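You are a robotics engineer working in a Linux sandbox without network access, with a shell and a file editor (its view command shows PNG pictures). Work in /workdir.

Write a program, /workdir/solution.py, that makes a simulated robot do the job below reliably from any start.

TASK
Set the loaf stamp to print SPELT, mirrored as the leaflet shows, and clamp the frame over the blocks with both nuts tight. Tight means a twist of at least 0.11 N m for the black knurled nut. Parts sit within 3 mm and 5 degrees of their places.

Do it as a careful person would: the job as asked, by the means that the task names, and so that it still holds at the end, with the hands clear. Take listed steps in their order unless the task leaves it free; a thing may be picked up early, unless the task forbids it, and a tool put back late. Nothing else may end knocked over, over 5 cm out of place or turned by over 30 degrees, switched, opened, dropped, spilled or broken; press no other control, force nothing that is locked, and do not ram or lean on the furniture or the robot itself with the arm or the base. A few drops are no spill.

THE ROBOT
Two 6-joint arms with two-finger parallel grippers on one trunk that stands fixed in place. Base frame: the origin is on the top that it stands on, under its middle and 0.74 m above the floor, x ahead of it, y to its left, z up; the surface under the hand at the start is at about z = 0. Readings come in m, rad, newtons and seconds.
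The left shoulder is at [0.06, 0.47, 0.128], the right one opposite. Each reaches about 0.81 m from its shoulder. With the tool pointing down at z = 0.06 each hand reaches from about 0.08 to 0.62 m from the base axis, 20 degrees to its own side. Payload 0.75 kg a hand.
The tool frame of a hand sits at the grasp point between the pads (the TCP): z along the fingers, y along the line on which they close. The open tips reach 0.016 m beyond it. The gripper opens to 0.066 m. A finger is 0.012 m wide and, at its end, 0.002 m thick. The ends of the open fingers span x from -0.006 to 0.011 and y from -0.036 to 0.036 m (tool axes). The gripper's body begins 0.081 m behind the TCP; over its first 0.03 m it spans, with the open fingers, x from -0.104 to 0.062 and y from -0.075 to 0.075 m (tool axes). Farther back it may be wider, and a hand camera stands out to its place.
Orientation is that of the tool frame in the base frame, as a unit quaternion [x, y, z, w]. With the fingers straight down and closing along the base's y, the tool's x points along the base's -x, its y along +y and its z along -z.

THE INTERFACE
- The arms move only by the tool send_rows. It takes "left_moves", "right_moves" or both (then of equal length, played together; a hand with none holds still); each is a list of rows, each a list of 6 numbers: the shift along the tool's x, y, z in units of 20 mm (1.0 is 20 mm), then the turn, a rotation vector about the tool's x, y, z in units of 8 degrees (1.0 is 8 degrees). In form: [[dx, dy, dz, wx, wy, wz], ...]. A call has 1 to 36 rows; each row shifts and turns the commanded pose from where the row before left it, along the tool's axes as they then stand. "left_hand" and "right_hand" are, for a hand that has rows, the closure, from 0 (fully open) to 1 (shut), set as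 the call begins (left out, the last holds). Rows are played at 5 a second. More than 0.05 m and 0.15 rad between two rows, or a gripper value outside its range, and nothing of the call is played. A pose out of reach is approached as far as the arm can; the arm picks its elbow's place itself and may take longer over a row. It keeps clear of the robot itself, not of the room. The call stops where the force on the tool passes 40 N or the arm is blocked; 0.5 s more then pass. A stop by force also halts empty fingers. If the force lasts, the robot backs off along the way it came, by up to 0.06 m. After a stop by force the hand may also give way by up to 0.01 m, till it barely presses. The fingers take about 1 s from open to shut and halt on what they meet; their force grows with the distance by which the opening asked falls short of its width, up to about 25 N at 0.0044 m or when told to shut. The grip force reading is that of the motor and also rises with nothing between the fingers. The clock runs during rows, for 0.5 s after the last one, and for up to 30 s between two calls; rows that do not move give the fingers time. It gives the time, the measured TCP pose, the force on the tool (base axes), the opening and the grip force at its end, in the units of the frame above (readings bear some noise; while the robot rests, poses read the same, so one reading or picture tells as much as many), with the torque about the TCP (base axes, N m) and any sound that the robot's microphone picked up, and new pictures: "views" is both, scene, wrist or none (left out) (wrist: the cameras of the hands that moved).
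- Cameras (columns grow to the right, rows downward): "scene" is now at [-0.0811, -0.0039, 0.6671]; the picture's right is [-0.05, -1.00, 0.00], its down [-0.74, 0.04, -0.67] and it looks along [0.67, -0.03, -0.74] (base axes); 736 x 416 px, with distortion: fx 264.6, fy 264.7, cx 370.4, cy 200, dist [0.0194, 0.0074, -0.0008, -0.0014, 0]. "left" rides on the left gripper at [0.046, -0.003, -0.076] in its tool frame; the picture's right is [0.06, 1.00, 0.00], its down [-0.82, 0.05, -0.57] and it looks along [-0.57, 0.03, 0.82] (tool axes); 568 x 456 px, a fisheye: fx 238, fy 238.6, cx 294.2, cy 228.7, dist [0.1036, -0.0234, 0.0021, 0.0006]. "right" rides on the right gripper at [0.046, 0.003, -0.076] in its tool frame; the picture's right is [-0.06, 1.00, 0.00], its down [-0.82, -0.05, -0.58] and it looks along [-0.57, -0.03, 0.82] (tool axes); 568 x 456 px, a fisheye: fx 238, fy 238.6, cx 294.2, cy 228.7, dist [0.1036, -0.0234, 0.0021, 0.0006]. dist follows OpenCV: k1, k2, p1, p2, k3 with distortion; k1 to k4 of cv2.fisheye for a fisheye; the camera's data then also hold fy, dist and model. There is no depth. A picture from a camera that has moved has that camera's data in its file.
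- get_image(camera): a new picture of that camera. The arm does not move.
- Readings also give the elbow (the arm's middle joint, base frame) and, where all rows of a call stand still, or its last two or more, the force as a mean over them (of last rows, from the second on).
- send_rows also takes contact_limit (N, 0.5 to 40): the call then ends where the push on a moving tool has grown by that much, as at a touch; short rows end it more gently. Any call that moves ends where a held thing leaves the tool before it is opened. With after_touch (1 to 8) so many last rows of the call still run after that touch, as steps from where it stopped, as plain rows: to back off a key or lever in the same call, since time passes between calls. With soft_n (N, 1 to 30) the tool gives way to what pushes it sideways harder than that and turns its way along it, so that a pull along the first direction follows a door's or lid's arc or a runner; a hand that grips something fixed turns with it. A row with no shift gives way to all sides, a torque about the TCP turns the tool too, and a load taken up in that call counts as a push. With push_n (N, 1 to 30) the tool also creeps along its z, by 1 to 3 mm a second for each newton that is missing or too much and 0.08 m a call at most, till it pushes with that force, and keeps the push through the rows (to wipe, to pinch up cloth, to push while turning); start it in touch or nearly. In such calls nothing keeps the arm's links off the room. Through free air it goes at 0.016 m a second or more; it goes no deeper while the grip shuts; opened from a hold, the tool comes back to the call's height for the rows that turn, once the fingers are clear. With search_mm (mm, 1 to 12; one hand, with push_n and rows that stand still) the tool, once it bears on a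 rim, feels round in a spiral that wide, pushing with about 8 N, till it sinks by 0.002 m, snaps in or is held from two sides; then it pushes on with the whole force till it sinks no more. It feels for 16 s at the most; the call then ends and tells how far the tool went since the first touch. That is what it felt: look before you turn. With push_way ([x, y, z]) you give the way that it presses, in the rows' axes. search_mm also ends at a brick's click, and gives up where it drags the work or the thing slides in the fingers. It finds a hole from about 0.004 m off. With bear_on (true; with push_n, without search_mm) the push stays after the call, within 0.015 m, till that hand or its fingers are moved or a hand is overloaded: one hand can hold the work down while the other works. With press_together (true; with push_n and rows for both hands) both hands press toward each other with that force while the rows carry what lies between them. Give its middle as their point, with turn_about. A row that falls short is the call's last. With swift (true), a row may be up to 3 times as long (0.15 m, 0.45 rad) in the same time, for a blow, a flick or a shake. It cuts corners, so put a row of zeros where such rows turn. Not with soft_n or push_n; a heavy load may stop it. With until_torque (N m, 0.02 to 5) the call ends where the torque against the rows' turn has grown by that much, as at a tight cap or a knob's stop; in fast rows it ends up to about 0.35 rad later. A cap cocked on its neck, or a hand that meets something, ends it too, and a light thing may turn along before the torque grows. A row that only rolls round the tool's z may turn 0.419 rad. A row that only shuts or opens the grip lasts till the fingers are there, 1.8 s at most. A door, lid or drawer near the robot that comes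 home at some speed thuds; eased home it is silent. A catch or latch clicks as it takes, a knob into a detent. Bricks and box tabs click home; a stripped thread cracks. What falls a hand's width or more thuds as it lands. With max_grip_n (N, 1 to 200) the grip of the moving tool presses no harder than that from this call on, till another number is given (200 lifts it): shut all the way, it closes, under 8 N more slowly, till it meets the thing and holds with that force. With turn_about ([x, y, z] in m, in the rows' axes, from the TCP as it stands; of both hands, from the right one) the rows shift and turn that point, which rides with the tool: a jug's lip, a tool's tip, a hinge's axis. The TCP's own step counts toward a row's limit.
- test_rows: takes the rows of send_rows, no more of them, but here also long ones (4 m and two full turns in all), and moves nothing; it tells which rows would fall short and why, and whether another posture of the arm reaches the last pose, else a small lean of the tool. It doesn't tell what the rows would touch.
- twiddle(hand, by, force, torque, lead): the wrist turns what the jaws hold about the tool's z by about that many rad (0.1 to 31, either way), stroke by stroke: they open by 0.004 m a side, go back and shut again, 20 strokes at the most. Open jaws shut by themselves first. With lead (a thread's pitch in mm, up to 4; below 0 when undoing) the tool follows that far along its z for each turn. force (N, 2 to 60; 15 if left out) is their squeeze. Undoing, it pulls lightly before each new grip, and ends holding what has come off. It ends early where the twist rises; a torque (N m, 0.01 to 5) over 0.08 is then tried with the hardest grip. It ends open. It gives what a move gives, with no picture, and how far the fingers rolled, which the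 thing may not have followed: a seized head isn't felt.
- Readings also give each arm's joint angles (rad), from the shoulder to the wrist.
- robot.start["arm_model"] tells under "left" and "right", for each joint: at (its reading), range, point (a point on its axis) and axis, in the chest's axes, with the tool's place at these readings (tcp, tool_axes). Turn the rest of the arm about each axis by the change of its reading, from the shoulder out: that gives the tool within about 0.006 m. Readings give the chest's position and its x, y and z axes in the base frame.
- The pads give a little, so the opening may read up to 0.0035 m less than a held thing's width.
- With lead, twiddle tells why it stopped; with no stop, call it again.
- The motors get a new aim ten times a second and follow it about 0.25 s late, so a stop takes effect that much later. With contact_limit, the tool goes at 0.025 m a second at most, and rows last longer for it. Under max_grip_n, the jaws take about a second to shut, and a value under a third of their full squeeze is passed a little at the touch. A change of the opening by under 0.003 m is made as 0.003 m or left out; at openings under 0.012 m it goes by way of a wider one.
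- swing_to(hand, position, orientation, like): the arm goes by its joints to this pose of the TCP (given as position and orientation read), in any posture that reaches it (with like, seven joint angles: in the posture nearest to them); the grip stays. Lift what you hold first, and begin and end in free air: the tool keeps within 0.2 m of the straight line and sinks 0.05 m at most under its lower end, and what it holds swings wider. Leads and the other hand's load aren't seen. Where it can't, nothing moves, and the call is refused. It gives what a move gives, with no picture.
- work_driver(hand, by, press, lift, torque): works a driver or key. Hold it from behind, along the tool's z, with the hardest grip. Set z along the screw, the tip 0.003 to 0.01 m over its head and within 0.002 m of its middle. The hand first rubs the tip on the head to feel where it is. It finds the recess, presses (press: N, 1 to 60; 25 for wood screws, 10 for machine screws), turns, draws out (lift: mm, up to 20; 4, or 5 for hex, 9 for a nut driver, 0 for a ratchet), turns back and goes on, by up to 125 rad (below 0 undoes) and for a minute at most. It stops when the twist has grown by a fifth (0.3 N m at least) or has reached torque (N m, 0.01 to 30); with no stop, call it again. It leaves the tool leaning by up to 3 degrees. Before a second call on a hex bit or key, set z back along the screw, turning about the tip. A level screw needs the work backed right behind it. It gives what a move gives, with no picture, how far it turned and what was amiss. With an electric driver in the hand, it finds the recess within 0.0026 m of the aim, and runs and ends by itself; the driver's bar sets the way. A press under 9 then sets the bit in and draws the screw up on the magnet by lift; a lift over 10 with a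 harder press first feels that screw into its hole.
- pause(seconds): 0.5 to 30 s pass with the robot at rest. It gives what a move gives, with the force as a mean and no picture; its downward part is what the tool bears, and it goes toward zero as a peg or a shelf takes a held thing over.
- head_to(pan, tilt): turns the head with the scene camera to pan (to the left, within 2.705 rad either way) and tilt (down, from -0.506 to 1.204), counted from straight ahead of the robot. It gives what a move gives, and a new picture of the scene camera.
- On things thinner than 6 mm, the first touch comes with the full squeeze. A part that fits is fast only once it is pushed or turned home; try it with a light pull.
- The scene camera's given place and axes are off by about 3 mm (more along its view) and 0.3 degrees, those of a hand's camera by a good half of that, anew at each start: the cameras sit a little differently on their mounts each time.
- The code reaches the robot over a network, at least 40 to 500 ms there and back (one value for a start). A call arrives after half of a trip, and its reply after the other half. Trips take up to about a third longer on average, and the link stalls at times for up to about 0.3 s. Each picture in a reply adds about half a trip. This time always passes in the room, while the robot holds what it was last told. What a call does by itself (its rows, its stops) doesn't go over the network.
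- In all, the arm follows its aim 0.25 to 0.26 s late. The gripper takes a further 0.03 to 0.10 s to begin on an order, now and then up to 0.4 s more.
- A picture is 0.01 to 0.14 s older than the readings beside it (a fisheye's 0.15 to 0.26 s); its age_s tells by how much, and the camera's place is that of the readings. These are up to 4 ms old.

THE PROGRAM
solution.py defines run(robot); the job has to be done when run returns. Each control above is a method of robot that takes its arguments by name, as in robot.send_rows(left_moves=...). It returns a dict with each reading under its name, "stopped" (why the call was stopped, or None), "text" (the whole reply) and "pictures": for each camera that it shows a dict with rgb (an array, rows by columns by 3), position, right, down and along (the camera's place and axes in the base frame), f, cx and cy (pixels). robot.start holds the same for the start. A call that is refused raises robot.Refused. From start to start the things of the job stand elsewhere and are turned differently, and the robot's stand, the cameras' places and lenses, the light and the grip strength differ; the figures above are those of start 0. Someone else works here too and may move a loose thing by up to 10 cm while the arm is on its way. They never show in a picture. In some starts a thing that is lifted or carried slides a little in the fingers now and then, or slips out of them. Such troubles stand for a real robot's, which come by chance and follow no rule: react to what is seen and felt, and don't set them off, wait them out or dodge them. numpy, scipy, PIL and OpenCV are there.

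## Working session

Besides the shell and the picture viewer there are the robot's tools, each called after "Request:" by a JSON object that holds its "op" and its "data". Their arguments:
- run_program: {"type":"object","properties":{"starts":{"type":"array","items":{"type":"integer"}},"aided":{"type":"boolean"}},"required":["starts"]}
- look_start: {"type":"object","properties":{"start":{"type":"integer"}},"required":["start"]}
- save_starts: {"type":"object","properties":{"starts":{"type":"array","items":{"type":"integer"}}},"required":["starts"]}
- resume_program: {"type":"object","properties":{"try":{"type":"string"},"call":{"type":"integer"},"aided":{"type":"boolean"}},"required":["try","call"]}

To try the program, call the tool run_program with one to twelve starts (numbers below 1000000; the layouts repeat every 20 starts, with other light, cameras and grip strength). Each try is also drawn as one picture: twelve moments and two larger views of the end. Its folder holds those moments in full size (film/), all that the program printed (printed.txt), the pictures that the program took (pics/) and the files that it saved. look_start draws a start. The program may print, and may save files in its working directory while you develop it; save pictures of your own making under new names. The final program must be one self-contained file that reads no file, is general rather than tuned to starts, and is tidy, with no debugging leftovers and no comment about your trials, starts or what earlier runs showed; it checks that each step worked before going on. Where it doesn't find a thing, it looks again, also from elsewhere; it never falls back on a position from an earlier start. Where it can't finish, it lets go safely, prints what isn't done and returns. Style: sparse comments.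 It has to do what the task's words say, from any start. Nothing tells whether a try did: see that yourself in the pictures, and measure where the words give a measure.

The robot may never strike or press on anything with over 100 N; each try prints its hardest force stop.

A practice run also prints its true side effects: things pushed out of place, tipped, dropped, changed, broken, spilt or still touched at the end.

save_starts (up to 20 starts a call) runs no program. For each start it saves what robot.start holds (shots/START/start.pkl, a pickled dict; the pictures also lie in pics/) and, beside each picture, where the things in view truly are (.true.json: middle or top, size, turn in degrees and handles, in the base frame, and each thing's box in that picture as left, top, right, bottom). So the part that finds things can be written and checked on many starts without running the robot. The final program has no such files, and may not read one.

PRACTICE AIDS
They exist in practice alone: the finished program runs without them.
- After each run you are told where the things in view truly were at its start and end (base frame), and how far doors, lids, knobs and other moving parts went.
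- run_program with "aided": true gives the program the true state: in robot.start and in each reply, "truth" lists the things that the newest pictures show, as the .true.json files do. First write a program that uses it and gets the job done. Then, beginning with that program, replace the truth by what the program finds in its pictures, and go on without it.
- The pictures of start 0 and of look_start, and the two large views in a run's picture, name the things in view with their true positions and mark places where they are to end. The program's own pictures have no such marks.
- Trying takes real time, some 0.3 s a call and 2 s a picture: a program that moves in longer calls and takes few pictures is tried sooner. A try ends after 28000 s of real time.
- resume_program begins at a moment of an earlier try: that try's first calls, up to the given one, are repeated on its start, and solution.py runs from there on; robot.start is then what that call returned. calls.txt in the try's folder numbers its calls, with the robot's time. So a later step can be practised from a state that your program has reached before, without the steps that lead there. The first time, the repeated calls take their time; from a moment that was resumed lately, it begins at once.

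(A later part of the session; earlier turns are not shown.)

```bash
cd /workdir && ls && wc -l src/*.py && cat build.sh
```

```text
__pycache__
bk.py
bk2.py
build.sh
cal3.py
core.py
dev.py
dev_solution.py
ed.py
fing.py
fr.py
gains.py
geo.py
gl.py
harness.py
hid.pkl
mont.py
mv.py
ov.py
pics
plot.py
runs
sc.py
shots
show.sh
solution.py
sp.py
src
start0
t1.py
t2.py
t3.py
t4.py
v1.py
vis0.py
   99 src/a_geometry.py
  200 src/b_parts.py
  133 src/c_vision.py
  135 src/d_spot.py
  217 src/e_arm.py
  553 src/f_job.py
 1337 total
#!/bin/sh
cd /workdir; cat src/*.py > core.py
```

```bash
cd /workdir && cat src/a_geometry.py src/b_parts.py src/c_vision.py
```

```text
"""Sets the loaf stamp to print SPELT and clamps the frame over the blocks with both nuts."""
import copy
import functools
import itertools

import cv2
import numpy as np
from scipy.optimize import least_squares
from scipy.spatial.transform import Rotation

MM = 0.001
DEG = np.pi / 180
EX, EY, EZ = np.eye(3)


class Trouble(Exception):
    """A step did not work; the job looks at things afresh."""


# ---------------------------------------------------------------- geometry

def pose(position=(0, 0, 0), turn=(0, 0, 0)):
    m = np.eye(4)
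    turn = np.asarray(turn, float)
    m[:3, :3] = turn if turn.ndim == 2 else cv2.Rodrigues(turn)[0]
    m[:3, 3] = position
    return m


def shift(x=0.0, y=0.0, z=0.0):
    return pose((x, y, z))


def spin(axis, angle):
    return pose(turn=np.asarray(axis) * angle)


def inv(m):
    return pose(-m[:3, :3].T @ m[:3, 3], m[:3, :3].T)


def apply(m, points):
    return np.asarray(points, float) @ m[:3, :3].T + m[:3, 3]


def rotvec(r):
    return Rotation.from_matrix(r[:3, :3]).as_rotvec()


def twist(m):
    return np.r_[m[:3, 3], rotvec(m)]


def yaw_of(m):
    return np.arctan2(m[1, 0] - m[0, 1], m[0, 0] + m[1, 1])


def tilt_of(m):
    return np.arccos(np.clip(m[2, 2], -1, 1))


def levelled(m, z=None):
    return pose((m[0, 3], m[1, 3], m[2, 3] if z is None else z), EZ * yaw_of(m))


def norm(v):
    return np.linalg.norm(v, axis=-1)


def unit(v):
    return v / (norm(v)[..., None] + 1e-12)


def gap(a, b):
    return norm(a[:2, 3] - b[:2, 3])


def grid(xs, ys, z=0.0):
    x, y = np.meshgrid(xs, ys)
    return np.stack([x, y, np.full(x.shape, z)], -1)


def box(x, y, z0, z1, at=0.0):
    """A box as its middle and half sizes; the arguments are in mm."""
    return np.array([[at, 0, (z0 + z1) / 2], [x, y, (z1 - z0) / 2]]) * MM


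def box_distance(points, b):
    d = np.abs(points - b[0]) - b[1]
    return norm(np.maximum(d, 0)) + np.minimum(d.max(-1), 0)


def hidden(points, eye, b, grow):
    """Which points the box hides from the eye."""
    way = eye - points
    way = np.where(np.abs(way) < 1e-9, 1e-9, way)
    t0, t1 = (b[0] - b[1] - grow - points) / way, (b[0] + b[1] + grow - points) / way
    return np.maximum(np.minimum(t0, t1).max(-1), 0) < np.minimum(np.maximum(t0, t1).min(-1), 1)


# ---------------------------------------------------------------- the parts
# The stock's origin is the middle of its top, x along the row, y away from the triangle.
# The board's origin is on its top, that of every other part in the middle of its underside.

BOARD_TOP = 12 * MM
STOCK_HEIGHT = 32 * MM
PITCH = 28 * MM
POCKET_DEPTH = 10 * MM
STUD_X = 117 * MM
STUD_TOP = 20 * MM
BLOCK_TOP = 34 * MM
GLYPH_Z = 35.7 * MM
FRAME_TOP = 8 * MM
NUT_TOP = 13 * MM
NUT_RADIUS = 12.9 * MM

# Pockets in the leaflet's order, counted from the middle of the row.
SETTING = [(-3, 'ear'), (3, 'ear'), (2, 'S'), (1, 'P'), (0, 'E'), (-1, 'L'), (-2, 'T')]

# Raised strokes in mm, as seen from above with the triangle nearest.
GLYPHS = {
    'ear': [[(0, -11.5), (0, 11.4)]] + [[(-5.8, y + 4.9), (0, y), (5.8, y + 4.9)] for y in (-6, -0.5, 5)],
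    'S': [[(-5.8, 7.1), (-2.55, 9.55), (1.85, 9.75), (5.4, 7.65), (6.35, 4.3), (4.2, 1.2), (-4.2, -1.2),
           (-6.35, -4.3), (-5.4, -7.65), (-1.85, -9.75), (2.55, -9.55), (5.8, -7.1)]],
    'P': [[(6.1, -10), (6.1, 10), (-2, 10), (-5.1, 8.1), (-6.3, 4.6), (-5.6, 1.6), (-3, -0.7), (6.1, -1.2)]],
    'E': [[(-6.3, 10), (6, 10), (6, -10), (-6.3, -10)], [(6, 0.9), (-2.7, 0.9)]],
    'L': [[(5.7, 9.9), (5.7, -9.9), (-6.2, -9.9)]],
    'T': [[(-7.3, 9.9), (7.3, 9.9)], [(0, 9.9), (0, -9.9)]],
    'O': [[(7 * np.sin(a), 10 * np.cos(a)) for a in np.arange(13) * np.pi / 6]],
    'Y': [[(-6.9, 9.9), (0, 0), (6.9, 9.9)], [(0, 0), (0, -9.9)]],
}
STROKES = {name: np.array([pair for line in lines for pair in zip(line, line[1:])]) * MM
           for name, lines in GLYPHS.items()}

BOXES = {
    'board': [box(420, 170, -12, 0)],
    'leaflet': [box(212, 3, 0, 306)],
    'stock': [box(140, 45, -32, 0), box(3, 3, 0, 20, at=117), box(3, 3, 0, 20, at=-117)],
    'block': [box(11.85, 14.85, 11, 33.7), box(11.85, 19, 1.5, 11), box(10.5, 17.5, 0, 1.5)],
    'frame': [box(133, 5.6, 0, 8) + [EY * y * MM, EY * 0] for y in (-21.4, 21.4)]
             + [box(17.7, 27, 0, 8, at=x) for x in (-115.3, 115.3)],
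    'nut': [box(12, 12, 0, 13)],
}

# What rises across an edge: brightness, the look of metal, or any colour either way.
BRIGHT, METAL, ANY = range(3)


def stroke_radius(glyph):
    return (1.15 if glyph == 'ear' else 1.6) * MM


def stroke_distance(glyph, xy):
    """Distance of points from the raised strokes of a glyph, below zero within them."""
    a, b = STROKES[glyph][:, 0], STROKES[glyph][:, 1]
    d = xy[..., None, :2] - a
    t = np.clip((d * (b - a)).sum(-1) / ((b - a) ** 2).sum(-1), 0, 1)
    return norm(d - t[..., None] * (b - a)).min(-1) - stroke_radius(glyph)


def edge_points(points, along, toward, channel, weight):
    """Rows of point, direction, side on which the channel is higher, channel and weight."""
    n = len(points)
    return np.c_[points, np.broadcast_to(along, (n, 3)), np.broadcast_to(toward, (n, 3)),
                 np.full(n, channel), np.full(n, weight)]


def edge(a, b, toward, step, channel=BRIGHT, weight=1.0):
    a, b = np.asarray(a, float), np.asarray(b, float)
    n = max(2, round(norm(b - a) / step))
    return edge_points(a + (b - a) * (np.arange(n)[:, None] + 0.5) / n, unit(b - a), toward, channel, weight)


def sides(x, y, z, trim, at=0.0):
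    """The four sides of a level rectangle as their two ends and outward normal."""
    for normal, along, out, length in ((EX, EY, x, y), (-EX, EY, x, y), (EY, EX, y, x), (-EY, EX, y, x)):
        middle = normal * out + [at, 0, z]
        yield middle - along * (length - trim), middle + along * (length - trim), normal


def ring(radius, z, count, at=0.0):
    a = np.arange(count) * 2 * np.pi / count
    out = np.c_[np.cos(a), np.sin(a), 0 * a]
    return out * radius + [at, 0, z], np.cross(EZ, out), out


def board_edges(eye, fine):
    return np.vstack([edge(a, b, -n, 12 * MM) for a, b, n in sides(0.42, 0.17, 0, 5 * MM)])


def stock_edges(eye, fine):
    rows = []
    for a, b, n in sides(0.14, 0.045, 0, 5 * MM):
        if (eye - a) @ n < 0:
            rows.append(edge(a, b, n, 4 * MM))
        elif fine:
            rows.append(edge(a, b, -n, 4 * MM, weight=0.3))
        if (eye - a) @ n > 0.01 and not fine:
            rows.append(edge(a - EZ * STOCK_HEIGHT, b - EZ * STOCK_HEIGHT, -EZ, 4 * MM, weight=0.5))
    if fine:
        corners = np.array([[-7.3, -42.2, 0], [7.3, -42.2, 0], [0, -31.8, 0]]) * MM
        for a, b in zip(corners, np.roll(corners, 1, 0)):
            rows.append(edge(0.85 * a + 0.15 * b, 0.15 * a + 0.85 * b, corners.mean(0) - (a + b) / 2, 1.2 * MM))
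        for k in range(-3, 4):
            rows += [edge(a, b, n, 3 * MM) for a, b, n in sides(12.6 * MM, 19.6 * MM, 0, 2 * MM, k * PITCH)]
    return np.vstack(rows)


def frame_edges(eye, fine):
    rows = [edge(a, b, -n, 3 * MM, METAL) for a, b, n in sides(0.133, 0.027, FRAME_TOP, 7 * MM)]
    rows += [edge(a, b, n, 3 * MM, METAL) for a, b, n in sides(97.6 * MM, 15.8 * MM, FRAME_TOP, 2 * MM)]
    if fine:
        rows += [edge_points(*ring(3.7 * MM, FRAME_TOP, 12, x), METAL, 1.0) for x in (-STUD_X, STUD_X)]
    return np.vstack(rows)


def nut_edges(eye, fine):
    rows = []
    for z, side in ((NUT_TOP, 1), (0, -1)):
        e = edge_points(*ring(NUT_RADIUS, z, 60), BRIGHT, 1.0)
        rim = ((eye - e[:, :3]) * e[:, 6:9]).sum(1) * (eye[2] - z) * side * side
        rows.append(e[(rim < 0) == ((eye[2] - z) * side > 0)])
    return np.vstack(rows)


def glyph_edges(glyph, eye):
    rows, radius = [], stroke_radius(glyph)
    for a, b in STROKES[glyph]:
        line = edge(np.r_[a, GLYPH_Z], np.r_[b, GLYPH_Z], EZ, 1.2 * MM)
        along, ends = line[0, 3:6], np.c_[[a, b], [GLYPH_Z] * 2]
        sight = unit(eye - line[0, :3])
        across, ahead = unit(np.cross(along, sight)), unit(along - sight * (along @ sight))
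        for points, way, out in ((line[:, :3], along, across), (line[:, :3], along, -across),
                                 (ends[:1], across, -ahead), (ends[1:], across, ahead)):
            rows.append(edge_points(points + out * radius, way, out, BRIGHT, 1.0))
    e = np.vstack(rows)
    beyond = e[:, :3] + e[:, 6:9] * 1.2 * MM
    on_plane = beyond + (eye - beyond) * ((GLYPH_Z - beyond[:, 2]) / (eye[2] - beyond[:, 2]))[:, None]
    return e[stroke_distance(glyph, on_plane) > 0.9 * MM]


def block_edges(glyph, eye):
    rows = []

    def add(a, b, n, m):
        """The edge between the faces with the normals n and m; outlines count most."""
        facing = int((eye - a) @ n > 0) + int((eye - a) @ m > 0)
        if facing:
            rows.append(edge(a, b, n, 2 * MM, ANY, 0.6 if facing == 1 else 0.2))

    for (middle, half), lowest in zip(BOXES['block'], (False, True)):
        top, foot = middle[2] + half[2], middle[2] - half[2]
        for a, b, n in sides(half[0], half[1], top, 1.5 * MM):
            if not lowest or n[1]:
                add(a, b, n, EZ)
        if lowest:
            for a, b, n in sides(half[0], half[1], foot, 1.5 * MM):
                add(a, b, n, -EZ)
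        for i, j in itertools.product((-1, 1), repeat=2):
            corner = np.array([i * half[0], j * half[1], 0])
            add(corner + EZ * (foot + MM), corner + EZ * (top - MM), EX * i, EY * j)
    e = np.vstack(rows)
    for b in BOXES['block'][:2]:
        e = e[~hidden(e[:, :3], eye, b, -0.2 * MM)]
    if glyph and unit(eye - EZ * GLYPH_Z)[2] > 0.4:
        e = np.vstack([e, glyph_edges(glyph, eye)])
    return e


class Thing:
    """A thing with its pose; parts are the things fitted to it, with their poses in its axes."""

    def __init__(self, kind, place, glyph=None):
        self.kind, self.pose, self.glyph = kind, place, glyph
        self.parts, self.score = {}, 0.0

    def edges(self, eye, fine):
        if self.kind == 'block':
            return block_edges(self.glyph, eye)
        rows = [{'board': board_edges, 'stock': stock_edges, 'frame': frame_edges, 'nut': nut_edges}[self.kind](eye, fine)]
        for part in self.parts.values() if fine else ():
            local = apply(inv(part.pose), eye)
            if part.kind == 'frame' or part.glyph and unit(local - EZ * GLYPH_Z)[2] > 0.6:
                e = glyph_edges(part.glyph, local) if part.glyph else frame_edges(local, False)
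                turn = part.pose[:3, :3].T
                rows.append(np.c_[apply(part.pose, e[:, :3]), e[:, 3:6] @ turn, e[:, 6:9] @ turn, e[:, 9], e[:, 10] * 0.2])
        return np.vstack(rows)

    def distance(self, points):
        local = apply(inv(self.pose), points)
        return np.min([box_distance(local, b) for b in BOXES[self.kind]], 0)

    def middle(self):
        return apply(self.pose, EZ * {'block': 20 * MM, 'nut': NUT_TOP / 2}.get(self.kind, 0))

    def at(self, place):
        moved = copy.copy(self)
        moved.pose = place
        return moved

# ---------------------------------------------------------------- seeing

# Outline of a finger as its camera sees it: tool axes in mm, y counted from the pad.
FINGER_OUTLINE = np.array([[8, -1.5, 21], [-3.5, -1.5, 20], [-38, 7, -48], [-22, 6, -57], [-22, 6, -70],
                           [10, 8, -76], [24, 60, -70], [27, 40, -45], [26.5, 24, -42], [25, 18, -38]]) * MM


def camera_pose(picture):
    axes = np.array([picture['right'], picture['down'], picture['along']]).T
    return pose(picture['position'], Rotation.from_matrix(axes).as_matrix())


def sample(image, uv):
    flat = np.ascontiguousarray(uv.reshape(-1, uv.shape[-2], 2), np.float32)
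    return cv2.remap(image, flat, None, cv2.INTER_LINEAR).reshape(uv.shape[:-1] + image.shape[2:])


class View:
    """A picture with its camera's pose; given their opening, a hand's own fingers are masked out."""

    def __init__(self, picture, camera, tool=None, width=None):
        self.picture, self.camera, self.tool = picture, camera, tool
        self.rgb = cv2.GaussianBlur(picture['rgb'].astype(np.float32), (0, 0), 0.6)
        rows, columns = self.rgb.shape[:2]
        free = np.zeros((rows, columns), np.uint8)
        free[1:-1, 1:-1] = 1
        if tool is not None:
            free &= cv2.circle(np.zeros_like(free), (columns // 2, rows // 2), round(0.486 * columns), 1, -1)
        if width is not None:
            for side in (-1, 1):
                c = (FINGER_OUTLINE + EY * width / 2) * [1, side, 1]
                outline = np.vstack([np.linspace(a, b, 8) for a, b in zip(c, np.roll(c, -1, 0))])
                cv2.fillPoly(free, [self.project(apply(tool, outline)).round().astype(np.int32)], 0)
            body = grid([-21 * MM], np.linspace(-1, 1, 30) ** 3 * 0.3, -63 * MM)[:, 0]
            outline = np.vstack([self.project(apply(tool, body)), [[columns + 50, rows + 50], [-50, rows + 50]]])
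            cv2.fillPoly(free, [outline.round().astype(np.int32)], 0)
            free = cv2.erode(free, np.ones((7, 7), np.uint8))
        self.free = free.astype(np.float32)

    def project(self, points):
        p, k = self.picture, self.picture['dist']
        x, y, z = np.moveaxis(apply(inv(self.camera), points), -1, 0)
        if p['model'] == 'fisheye':
            r = np.hypot(x, y) + 1e-12
            angle = np.minimum(np.arctan2(r, z), 1.8)
            scale = angle * np.polyval([k[3], k[2], k[1], k[0], 1], angle ** 2) / r
            u, v = x * scale, y * scale
        else:
            x, y = x / np.maximum(z, 0.01), y / np.maximum(z, 0.01)
            r2 = x * x + y * y
            scale = np.polyval([k[4], k[1], k[0], 1], r2)
            u = x * scale + 2 * k[2] * x * y + k[3] * (r2 + 2 * x * x)
            v = y * scale + k[2] * (r2 + 2 * y * y) + 2 * k[3] * x * y
        return np.stack([p['f'] * u + p['cx'], p['fy'] * v + p['cy']], -1)

    def colours(self, points):
        """The colours at these points, and which of the points the picture shows."""
        uv = self.project(points)
        return sample(self.rgb, uv), sample(self.free, uv) > 0.99

    def unhidden(self, points, others):
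        seen = np.ones(points.shape[:-1], bool)
        points = points + unit(self.camera[:3, 3] - points) * 2.2 * MM
        for other in others:
            back = inv(other.pose)
            local, eye = apply(back, points), apply(back, self.camera[:3, 3])
            for b in BOXES[other.kind]:
                seen &= ~hidden(local, eye, b, 1.2 * MM)
        return seen

    def find_edges(self, thing, reach, others=()):
        """Looks for each of the thing's edge points across its edge, this many pixels to both sides."""
        e = thing.edges(apply(inv(thing.pose), self.camera[:3, 3]), reach < (4 if self.tool is None else 7))
        points = apply(thing.pose, e[:, :3])
        uv = self.project(points)
        seen = (sample(self.free, uv) > 0.99) & self.unhidden(points, others)
        if not seen.any():
            return np.zeros((0, 9))
        e, uv = e[seen], uv[seen]
        along, toward = (self.project(apply(thing.pose, e[:, :3] + 1e-4 * e[:, i:i + 3])) - uv for i in (3, 6))
        along = unit(along)
        normal = along[:, ::-1] * [-1, 1]
        normal *= np.where((toward * normal).sum(1) < 0, -1, 1)[:, None]
        steps = np.arange(-reach - 1.5, reach + 1.6, 0.5)
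        line = uv[:, None] + steps[:, None] * normal[:, None]
        rgb = sum(sample(self.rgb, line + o * along[:, None]) for o in (-1.2, 0, 1.2)) / 3
        free = sample(self.free, line) > 0.99
        rise, level, steps = rgb[:, 4:] - rgb[:, :-4], (rgb[:, 4:] + rgb[:, :-4]).mean(2) / 2 + 5, steps[2:-2]
        tint = rgb[..., 2].sum(1, keepdims=True) / (rgb[..., 0].sum(1, keepdims=True) + 1)
        change, bluer = norm(rise) / 1.7, np.maximum(rise[..., 2] - 0.85 * tint * rise[..., 0], 0)
        rise = np.choose(e[:, 9:10].astype(int), [rise.mean(2), bluer + 0.3 * change, change])
        peak = (rise[:, 1:-1] >= rise[:, :-2]) & (rise[:, 1:-1] > rise[:, 2:]) & free[:, 5:-1] & free[:, 1:-5]
        strength = np.where(peak, (rise / level)[:, 1:-1], 0)
        n = np.arange(len(e))
        i = (strength * np.exp(-0.7 * (steps[1:-1] / reach) ** 2)).argmax(1)
        a, b, c = rise[n, i], rise[n, i + 1], rise[n, i + 2]
        offset = steps[i + 1] + np.clip(0.25 * (a - c) / np.minimum(a - 2 * b + c, -1e-6), -0.5, 0.5)
        trust = np.clip(strength[n, i] / (0.3 if thing.kind in ('stock', 'nut') and reach > 3 else 0.08) - 0.3, 0, 1)
        return np.c_[e[:, :3], uv + offset[:, None] * normal, normal, e[:, 10], trust]


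def fit(thing, views, spread, reaches=(6, 4, 2.5, 2), others=()):
    """Fits the thing's edges to the views, its pose being known within spread (its own axes).

    Gives the thing at the fitted pose, the share of its edges that were found, and how many were in sight.
    """
    prior, stiffness = thing.pose, np.diag((0.5 / np.asarray(spread, float)) ** 2)
    slack = 2.0 if thing.kind == 'nut' else 0.9
    for reach in reaches:
        found = [(v, v.find_edges(thing, reach, others)) for v in views]
        found = [(v, f) for v, f in found if len(f)]
        if not found:
            return thing, 0.0, 0
        weight, trust = np.vstack([f for _, f in found])[:, 7:].T
        for _ in range(3):
            errors, slopes = [], []
            for v, f in found:
                uv = v.project(apply(thing.pose, f[None, :, :3] + np.vstack([[0, 0, 0], np.eye(3)])[:, None] * 1e-5))
                slope = ((uv[1:] - uv[0]) * f[:, 5:7]).sum(2).T / 1e-5
                errors.append(((f[:, 3:5] - uv[0]) * f[:, 5:7]).sum(1))
                slopes.append(np.c_[slope, np.cross(f[:, :3], slope)])
            error, slope = np.concatenate(errors), np.vstack(slopes)
            w = 0.25 * weight * trust / (1 + (error / max(slack - 0.2, 0.5 * reach - 0.5)) ** 2) ** 2
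            step = np.linalg.solve(slope.T @ (slope * w[:, None]) + stiffness,
                                   slope.T @ (w * error) - stiffness @ twist(inv(prior) @ thing.pose))
            thing = thing.at(thing.pose @ pose(step[:3], step[3:]))
    return thing, (weight * trust * (np.abs(error) < slack)).sum() / weight.sum(), len(weight)


def spread(xy, z, tilt, yaw):
    return [xy * MM, xy * MM, z * MM, tilt * DEG, tilt * DEG, yaw * DEG]
```

```bash
cd /workdir && cat src/d_spot.py src/e_arm.py
```

```text
def within(xy, x, y):
    return (np.abs(xy[..., 0]) < x) & (np.abs(xy[..., 1]) < y)


def outline_contrasts(kind, xy):
    """Pairs of where the thing is and where, right beside that, it is not."""
    if kind == 'board':
        body = within(xy, 0.42, 0.17)
        return [(body & ~within(xy, 0.4, 0.15), within(xy, 0.44, 0.19) & ~body)]
    if kind == 'stock':
        body = within(xy, 0.141, 0.054)
        return [(body & ~within(xy, 0.12, 0.035), within(xy, 0.155, 0.066) & ~body)]
    if kind == 'frame':
        window, whole = within(xy, 0.0976, 0.0158), within(xy, 0.133, 0.027)
        return [(whole & ~window & half, beside & half) for half in (xy[..., 0] < 0, xy[..., 0] > 0)
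                for beside in (window, within(xy, 0.143, 0.036) & ~whole)]
    body = within(xy - [0, 0.03, 0], 0.215, 0.02)
    return [(body, within(xy - [0, 0.022, 0], 0.24, 0.028) & ~body)]


def spot_outline(view, kind, middle, extent, turns, others=()):
    """The likeliest level place of a large thing within extent of middle, and its contrast there."""
    size, res = {'board': (0.5, 4 * MM), 'leaflet': (0.26, 3 * MM)}.get(kind, (0.17, 2 * MM))
    n = round(size / res)
    xs, ys = (m + res * np.arange(-n - round(e / res), n + round(e / res) + 1) for m, e in zip(middle, extent))
    level = grid(xs, ys, middle[2] + {'frame': FRAME_TOP, 'stock': -STOCK_HEIGHT / 2}.get(kind, 0))
    rgb, seen = view.colours(level)
    seen &= view.unhidden(level, others)
    red, green, blue = np.moveaxis(np.log(rgb + 10), -1, 0)
    feature = {'board': blue, 'stock': red - 1.3 * green, 'frame': blue - red, 'leaflet': 2 * blue - red}[kind]
    feature = np.where(seen, feature, np.median(feature[seen])).astype(np.float32)
    cells, best = grid(*[res * np.arange(-n, n + 1)] * 2), (-np.inf, None)
    for turn in turns:
        scores = np.min([cv2.matchTemplate(feature, np.float32(a / a.sum() - b / b.sum()), cv2.TM_CCORR)
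                         for a, b in outline_contrasts(kind, apply(spin(EZ, -turn), cells))], 0)
        _, score, _, (i, j) = cv2.minMaxLoc(scores)
        if score > best[0]:
            best = score, pose((xs[i + n], ys[j + n], middle[2]), EZ * turn)
    return Thing(kind, best[1]), best[0]


def triangle_contrast(view, stock):
    """Above zero where the white triangle lies on the side that the stock's pose says."""
    spots = grid(np.linspace(-2, 2, 3) * MM, np.array([-40, -38, -36, 36, 38, 40]) * MM)
    rgb, seen = view.colours(apply(stock.pose, spots))
    return np.log((rgb[:3, :, 2].mean() + 5) / (rgb[3:, :, 2].mean() + 5)) if seen.all() else 0.0


def disc(radius):
    return cv2.getStructuringElement(cv2.MORPH_ELLIPSE, (2 * radius + 1,) * 2)


def ground_picture(view, z, reach=0.2):
    """The picture laid flat on a level at 1 mm a cell: the cells' places, colours, and which are seen."""
    cells = grid(*[c + np.arange(-reach, reach, MM) for c in view.camera[:2, 3]], z)
    rgb, seen = view.colours(cells)
    return cells, rgb, seen & (unit(view.camera[:3, 3] - cells)[..., 2] > 0.55)


def peaks(score, least, apart):
    at = np.argwhere((score > least) & (score >= cv2.dilate(score, disc(apart))))
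    return sorted(at, key=lambda p: -score[tuple(p)])


def ink_of(glyph, xy):
    return np.clip(0.5 - stroke_distance(glyph, xy) / (1.5 * MM), 0, 1)


def centred(rows):
    return unit(rows - rows.mean(-1, keepdims=True))


GLYPH_MASK = disc(14) > 0
GLYPH_GUESSES = [(g, a * DEG) for g in GLYPHS for a in range(0, 360, 10)]
GLYPH_INKS = centred(np.float32([ink_of(g, apply(spin(EZ, -a), grid(*[np.arange(-14, 15) * MM] * 2)[GLYPH_MASK]))
                                 for g, a in GLYPH_GUESSES]))


def likeness(view, block):
    """How well the top of the block shows its glyph, up to 1."""
    cells = grid(np.arange(-9.5, 10) * MM, np.arange(-12.5, 13) * MM, GLYPH_Z)
    rgb, seen = view.colours(apply(block.pose, cells))
    if seen.mean() < 0.8:
        return 0.0
    return -centred(rgb[seen, 0]) @ centred(ink_of(block.glyph, cells[seen]))


def spot_blocks(view, foot):
    """Blocks that show their glyph and stand at about this height, each with its likeness."""
    cells, rgb, seen = ground_picture(view, foot + GLYPH_Z)
    ink = 1 - (rgb[..., 0] + 3) / (cv2.morphologyEx(rgb[..., 0], cv2.MORPH_CLOSE, disc(5)) + 3)
    inside = cv2.erode(np.pad(seen[12:-12, 12:-12], 12).astype(np.uint8), disc(11))
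    found = []
    for row, column in peaks(cv2.GaussianBlur(ink * (ink > 0.3) * seen, (0, 0), 6) * inside, 0.06, 10)[:30]:
        patches = np.lib.stride_tricks.sliding_window_view(ink[row - 22:row + 23, column - 22:column + 23], (29, 29))
        scores = centred(patches[:, :, GLYPH_MASK]) @ GLYPH_INKS.T
        best, tried = (0, None), []
        for k in np.argsort(-scores.max((0, 1)))[:12]:
            glyph, turn = GLYPH_GUESSES[k]
            if scores[..., k].max() < 0.55 or len(tried) == 2 or glyph in tried:
                continue
            tried.append(glyph)
            i, j = np.unravel_index(scores[..., k].argmax(), scores.shape[:2])
            block = Thing('block', pose(cells[row + i - 8, column + j - 8] - EZ * GLYPH_Z, EZ * turn), glyph)
            block, share, _ = fit(block, [view], spread(3, 2, 0.01, 8), (3, 2))
            best = max(best, (likeness(view, block) * (share > 0.5), block), key=lambda b: b[0])
        if best[0] > 0.72:
            found.append(best)
    return found


def spot_nuts(view, foot):
    """Nuts that lie at about this height, each with the share of its outline that shows."""
    cells, rgb, seen = ground_picture(view, foot + NUT_TOP / 2)
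    red = np.log(rgb[..., 0] + 5)
    body, beside = np.pad(disc(10), 12), disc(22) - np.pad(disc(17), 5)
    inside = cv2.erode(np.pad(seen[8:-8, 8:-8], 8).astype(np.uint8), disc(14))
    contrast = cv2.filter2D(red, -1, np.float32(beside / beside.sum() - body / body.sum()))
    found = []
    for row, column in peaks(contrast * inside, 0.7, 15)[:6]:
        nut = Thing('nut', pose(cells[row, column] - EZ * NUT_TOP / 2))
        nut, share, _ = fit(nut, [view], spread(4, 0.1, 0.01, 0.01), (5, 3, 3))
        if share > 0.45 and is_black(view, nut):
            found.append((share, nut))
    return found


def is_black(view, nut):
    rgb, seen = view.colours(apply(nut.pose, ring(8 * MM, NUT_TOP, 24)[0]))
    if seen.mean() < 0.3:
        return False
    red, green, _ = np.percentile(rgb[seen], 70, 0)
    return red < 1.35 * green + 3 and red < 0.5 * np.percentile(view.rgb[view.free > 0, 0], 80)


# ---------------------------------------------------------------- the arms

JOINTS = [0, 1, 3, 4, 5, 6]
FULL_OPENING = 66 * MM
WRIST_BACK = 0.2
PLANNED_REACH = 0.591
GREATEST_REACH = 0.602
TIP = np.array([2, 0, 17]) * MM
DOWN = spin(EY, np.pi)
ROW_UNITS = np.repeat([20 * MM, 8 * DEG], 3)


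class Arm:
    """Moves one hand by its joints, allowing for their friction and for the errors of their readings."""

    def __init__(self, robot, hand):
        self.robot, self.hand, self.side = robot, hand, 1 if hand == 'left' else -1
        model = robot.start['arm_model'][hand]
        self.axes = unit(np.array(model['axis'])[JOINTS])
        self.points = np.array(model['point'])[JOINTS] + robot.start['chest position']
        self.zero, self.limits = np.array(model['at'])[JOINTS], np.array(model['range'])[JOINTS]
        self.end = pose(np.add(model['tcp'], robot.start['chest position']),
                        Rotation.from_matrix(np.transpose(model['tool_axes'])).as_matrix())
        self.mount = inv(self.read_pose(robot.start)) @ camera_pose(robot.start['pictures'][hand])
        self.errors = np.zeros(15)  # joint readings, place of the shoulder, seat of the camera
        self.bias, self.drag = np.zeros(6), np.zeros(6)
        self.sightings, self.held, self.grip, self.command = [], None, None, None
        self.note(robot.start)

    def chain(self, q):
        """The tool's pose by the model, and how it moves with each joint."""
        m, axes, points = np.eye(4), [], []
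        for axis, point, angle in zip(self.axes, self.points, q - self.zero):
            axes.append(m[:3, :3] @ axis)
            points.append(apply(m, point))
            r = cv2.Rodrigues(axis * angle)[0]
            m = m @ pose(point - r @ point, r)
        m = m @ self.end
        return m, np.c_[np.cross(axes, m[:3, 3] - points), axes].T

    def tool(self, q=None, errors=None):
        errors = self.errors if errors is None else errors
        return shift(*errors[6:9]) @ self.chain((self.q if q is None else q) + errors[:6])[0]

    def camera(self, q, errors):
        return self.tool(q, errors) @ pose(errors[9:12], errors[12:]) @ self.mount

    def joints_for(self, goal, near=None, reach=GREATEST_REACH):
        """The joint readings at which the tool truly has this pose, or None."""
        goal = shift(*-self.errors[6:9]) @ goal
        if not 0.17 < norm(apply(goal, -EZ * WRIST_BACK) - self.points[1]) < reach:
            return None
        q = (self.zero if near is None else near) + self.errors[:6]
        for _ in range(25):
            m, slopes = self.chain(q)
            roll = yaw_of(inv(m) @ goal)
            q[5] += roll * np.sign(slopes[3:, 5] @ m[:3, 2])
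            error = np.r_[goal[:3, 3] - m[:3, 3], rotvec(goal @ inv(m @ spin(EZ, roll)))]
            if norm(error) < 2e-6:
                q -= self.errors[:6]
                if near is None:
                    q[5] = (q[5] + np.pi) % (2 * np.pi) - np.pi
                room = np.minimum(q - self.limits[:, 0], self.limits[:, 1] - q).min()
                return q if room > (0.1 if reach < GREATEST_REACH else 0.01) and q[4] > 0.2 else None
            step = np.linalg.solve(slopes, error)
            q += step * min(1, 0.4 / np.abs(step).max())
        return None

    def reaches(self, goal):
        return self.joints_for(goal, reach=PLANNED_REACH) is not None

    def read_pose(self, reply):
        return pose(reply[self.hand + '_position'], Rotation.from_quat(reply[self.hand + '_orientation']).as_matrix())

    def note(self, reply):
        """Takes in a reply; the pose reading is finer than the joint readings and sharpens them."""
        self.reply, self.width = reply, reply[self.hand + '_width']
        q = np.array(reply[self.hand + '_joint angles'])[JOINTS]
        (m, slopes), read = self.chain(q), self.read_pose(reply)
        weights = np.repeat([6, 1], 3)
        error = np.r_[read[:3, 3] - m[:3, 3], rotvec(read @ inv(m))] * weights
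        self.q = q + np.linalg.lstsq(np.vstack([slopes * weights[:, None], np.eye(6)]),
                                     np.r_[error, np.zeros(6)], rcond=None)[0]

    def lead(self, q, way):
        """By how much the command must lead the joints to move them this way (0 leaves them at rest)."""
        lever = norm((apply(self.chain(q)[0], -EZ * WRIST_BACK) - self.points[1])[:2])
        sag = np.array([0, 4.5 - 65 * lever, -4, 0, 0, 0]) * 1e-3
        friction = np.array([2, 6.5 + 29 * lever, 6.8, 3, 3, 3]) * 1e-3
        return sag + self.bias + way * (friction + self.drag)

    def take_command(self):
        """Makes the commanded pose a known one, as is needed at first and after a stop."""
        m = self.chain(self.q + self.lead(self.q, 0))[0]
        self.note(self.robot.swing_to(hand=self.hand, position=m[:3, 3].tolist(),
                                      orientation=Rotation.from_matrix(m[:3, :3]).as_quat().tolist(),
                                      like=list(self.reply[self.hand + '_joint angles'])))
        self.command = m

    def send(self, commands, picture=False, opening=None, **options):
        if self.command is None:
            self.take_command()
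        rows = []
        for goal in commands:
            step = twist(inv(self.command) @ goal)
            for left in range(int(max(norm(step[:3]) / 0.047, norm(step[3:]) / 0.145)) + 1, 0, -1):
                step = twist(inv(self.command) @ goal) / left
                rows.append((step / ROW_UNITS).tolist())
                self.command = self.command @ pose(step[:3], step[3:])
        while rows:
            batch, rows = rows[:36], rows[36:]
            if picture and not rows:
                options['views'] = 'wrist'
            if not self.play(batch, opening, **options):
                raise Trouble('the %s arm stopped: %s' % (self.hand, self.reply['stopped'] or 'out of reach'))

    def play(self, rows, opening=None, **options):
        """Sends rows as they are and tells whether all were played."""
        if opening is not None:
            options[self.hand + '_hand'] = float(np.clip(1 - opening / FULL_OPENING, 0, 1))
        command, self.command = self.command, None
        self.note(self.robot.send_rows(**{self.hand + '_moves': rows}, **options))
        if self.reply['stopped'] or 'out of reach' in self.reply['text']:
            return False
        self.command = command
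        return True

    def roll(self, angle, step, wait=0, rest=0, **options):
        """Turns the wrist alone, with so many still rows before and after."""
        count = int(np.ceil(abs(angle) / step))
        if self.command is not None:
            self.command = self.command @ spin(EZ, angle)
        still, turning = [[0] * 6], [[0] * 5 + [angle / count / ROW_UNITS[5]]]
        return self.play(still * wait + turning * count + still * rest, **options)

    def torque(self):
        return self.reply[self.hand + '_ft_torque'][2]

    def line(self, start, goal, speed):
        """Joint readings along a straight way of the tool."""
        end = self.joints_for(goal, start if norm(rotvec(inv(self.tool(start)) @ goal)) < 0.1 else None)
        if end is None:
            raise Trouble('a place is out of the %s arm\'s reach' % self.hand)
        a, b = self.tool(start)[:3, 3], goal[:3, 3]
        turn = max(norm(rotvec(inv(self.tool(start)) @ goal)), abs(end - start)[5] - abs(end - start)[0])
        count, path = int(max(norm(b - a) / speed, turn / 0.13)) + 1, []
        for t in np.arange(1, count) / count:
            q = start + (end - start) * t
            on_line = self.joints_for(pose(a + (b - a) * t, self.tool(q)[:3, :3]), q)
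            path.append(q if on_line is None else on_line)
        return path + [end]

    def move(self, *goals, speed=0.03, free=True, picture=False, **options):
        """Takes the tool through the goals; moves through free air also teach the joints' friction."""
        commands, q, way = [], self.q, np.zeros(6)
        for goal in goals:
            start, path = q, self.line(q, goal, speed)
            moving = np.abs(np.array(path) - start).max(0) > 4e-4
            for point in path + path[-1:]:
                way = np.where(np.abs(point - q) > 1e-5, np.sign(point - q), way) * moving
                commands.append(self.chain(point + self.lead(point, way))[0])
                q = point
        self.send(commands + commands[-1:] * 2 + [self.chain(q + self.lead(q, 0))[0]], picture, **options)
        short = np.clip(q - self.q, -0.02, 0.02) * np.abs(way)
        dbg('move', self, q, way, free)  #dbg
        if free:
            self.bias += 0.2 * short
            self.drag = np.clip(self.drag + 0.08 * short * way, -0.003, 0.01)
        return self.view() if picture else None

    def miss(self, goal, point=TIP):
        return apply(self.tool(), point) - apply(goal, point)

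    def settle(self, goal, within=0.7 * MM, height=2 * MM, speed=0.015):
        """Moves to the goal and goes on correcting till the fingertips are there."""
        for _ in range(6):
            miss = self.miss(goal)
            if norm(miss[:2]) < within and abs(miss[2]) < height and norm(rotvec(inv(goal) @ self.tool())) < 8 * within:
                return
            self.move(goal, speed=speed)

    def fingers(self, opening, rows=4):
        if self.command is None:
            self.take_command()
        self.send([self.command] * rows, opening=opening)

    def view(self):
        picture = (self.reply['pictures'] or self.robot.get_image(camera=self.hand)['pictures'])[self.hand]
        return View(picture, self.camera(self.q, self.errors), self.tool(), self.width)

    def learn(self, view, seen, true):
        """Refits the arm's errors to one more picture in which a thing of known pose was seen."""
        self.sightings.append((self.q, inv(view.camera) @ seen, true))
        expected = np.r_[[0.012] * 3, [0.06] * 3, [0.012] * 3, [0.0025] * 3, [0.004] * 3]

        def misfit(errors):
            return np.concatenate([errors / expected] + [
                twist(inv(true) @ self.camera(q, errors) @ seen) / spread(0.3, 0.5, 0.2, 0.12)
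                for q, seen, true in self.sightings])

        self.errors = least_squares(misfit, self.errors, x_scale=expected, loss='soft_l1', f_scale=2).x
        dbg('learn', self, misfit(self.errors)[15:])  #dbg


def hand_points(opening):
    """Points over the fingers and the gripper's body, each with the room that it should keep."""
    rows = []
    for h in np.r_[0:40:4, 40:70:8] * MM:
        for x in np.linspace(-4 * MM - 0.5 * h, 8 * MM + 0.3 * h, 5):
            for y in (opening / 2, opening / 2 + 2 * MM + 0.37 * h):
                rows += [(x, side * y, TIP[2] - h, 0.5 * MM + 0.08 * h) for side in (-1, 1)]
    for z in (-0.081, -0.14):
        rows += [(*p, 8 * MM) for p in grid(np.linspace(-0.104, 0.062, 10), np.linspace(-0.075, 0.075, 9), z).reshape(-1, 3)]
    rows += [(x, y, -0.068, 5 * MM) for x in (0.03, 0.046, 0.062) for y in (-0.015, 0, 0.015)]
    return np.array(rows)
```

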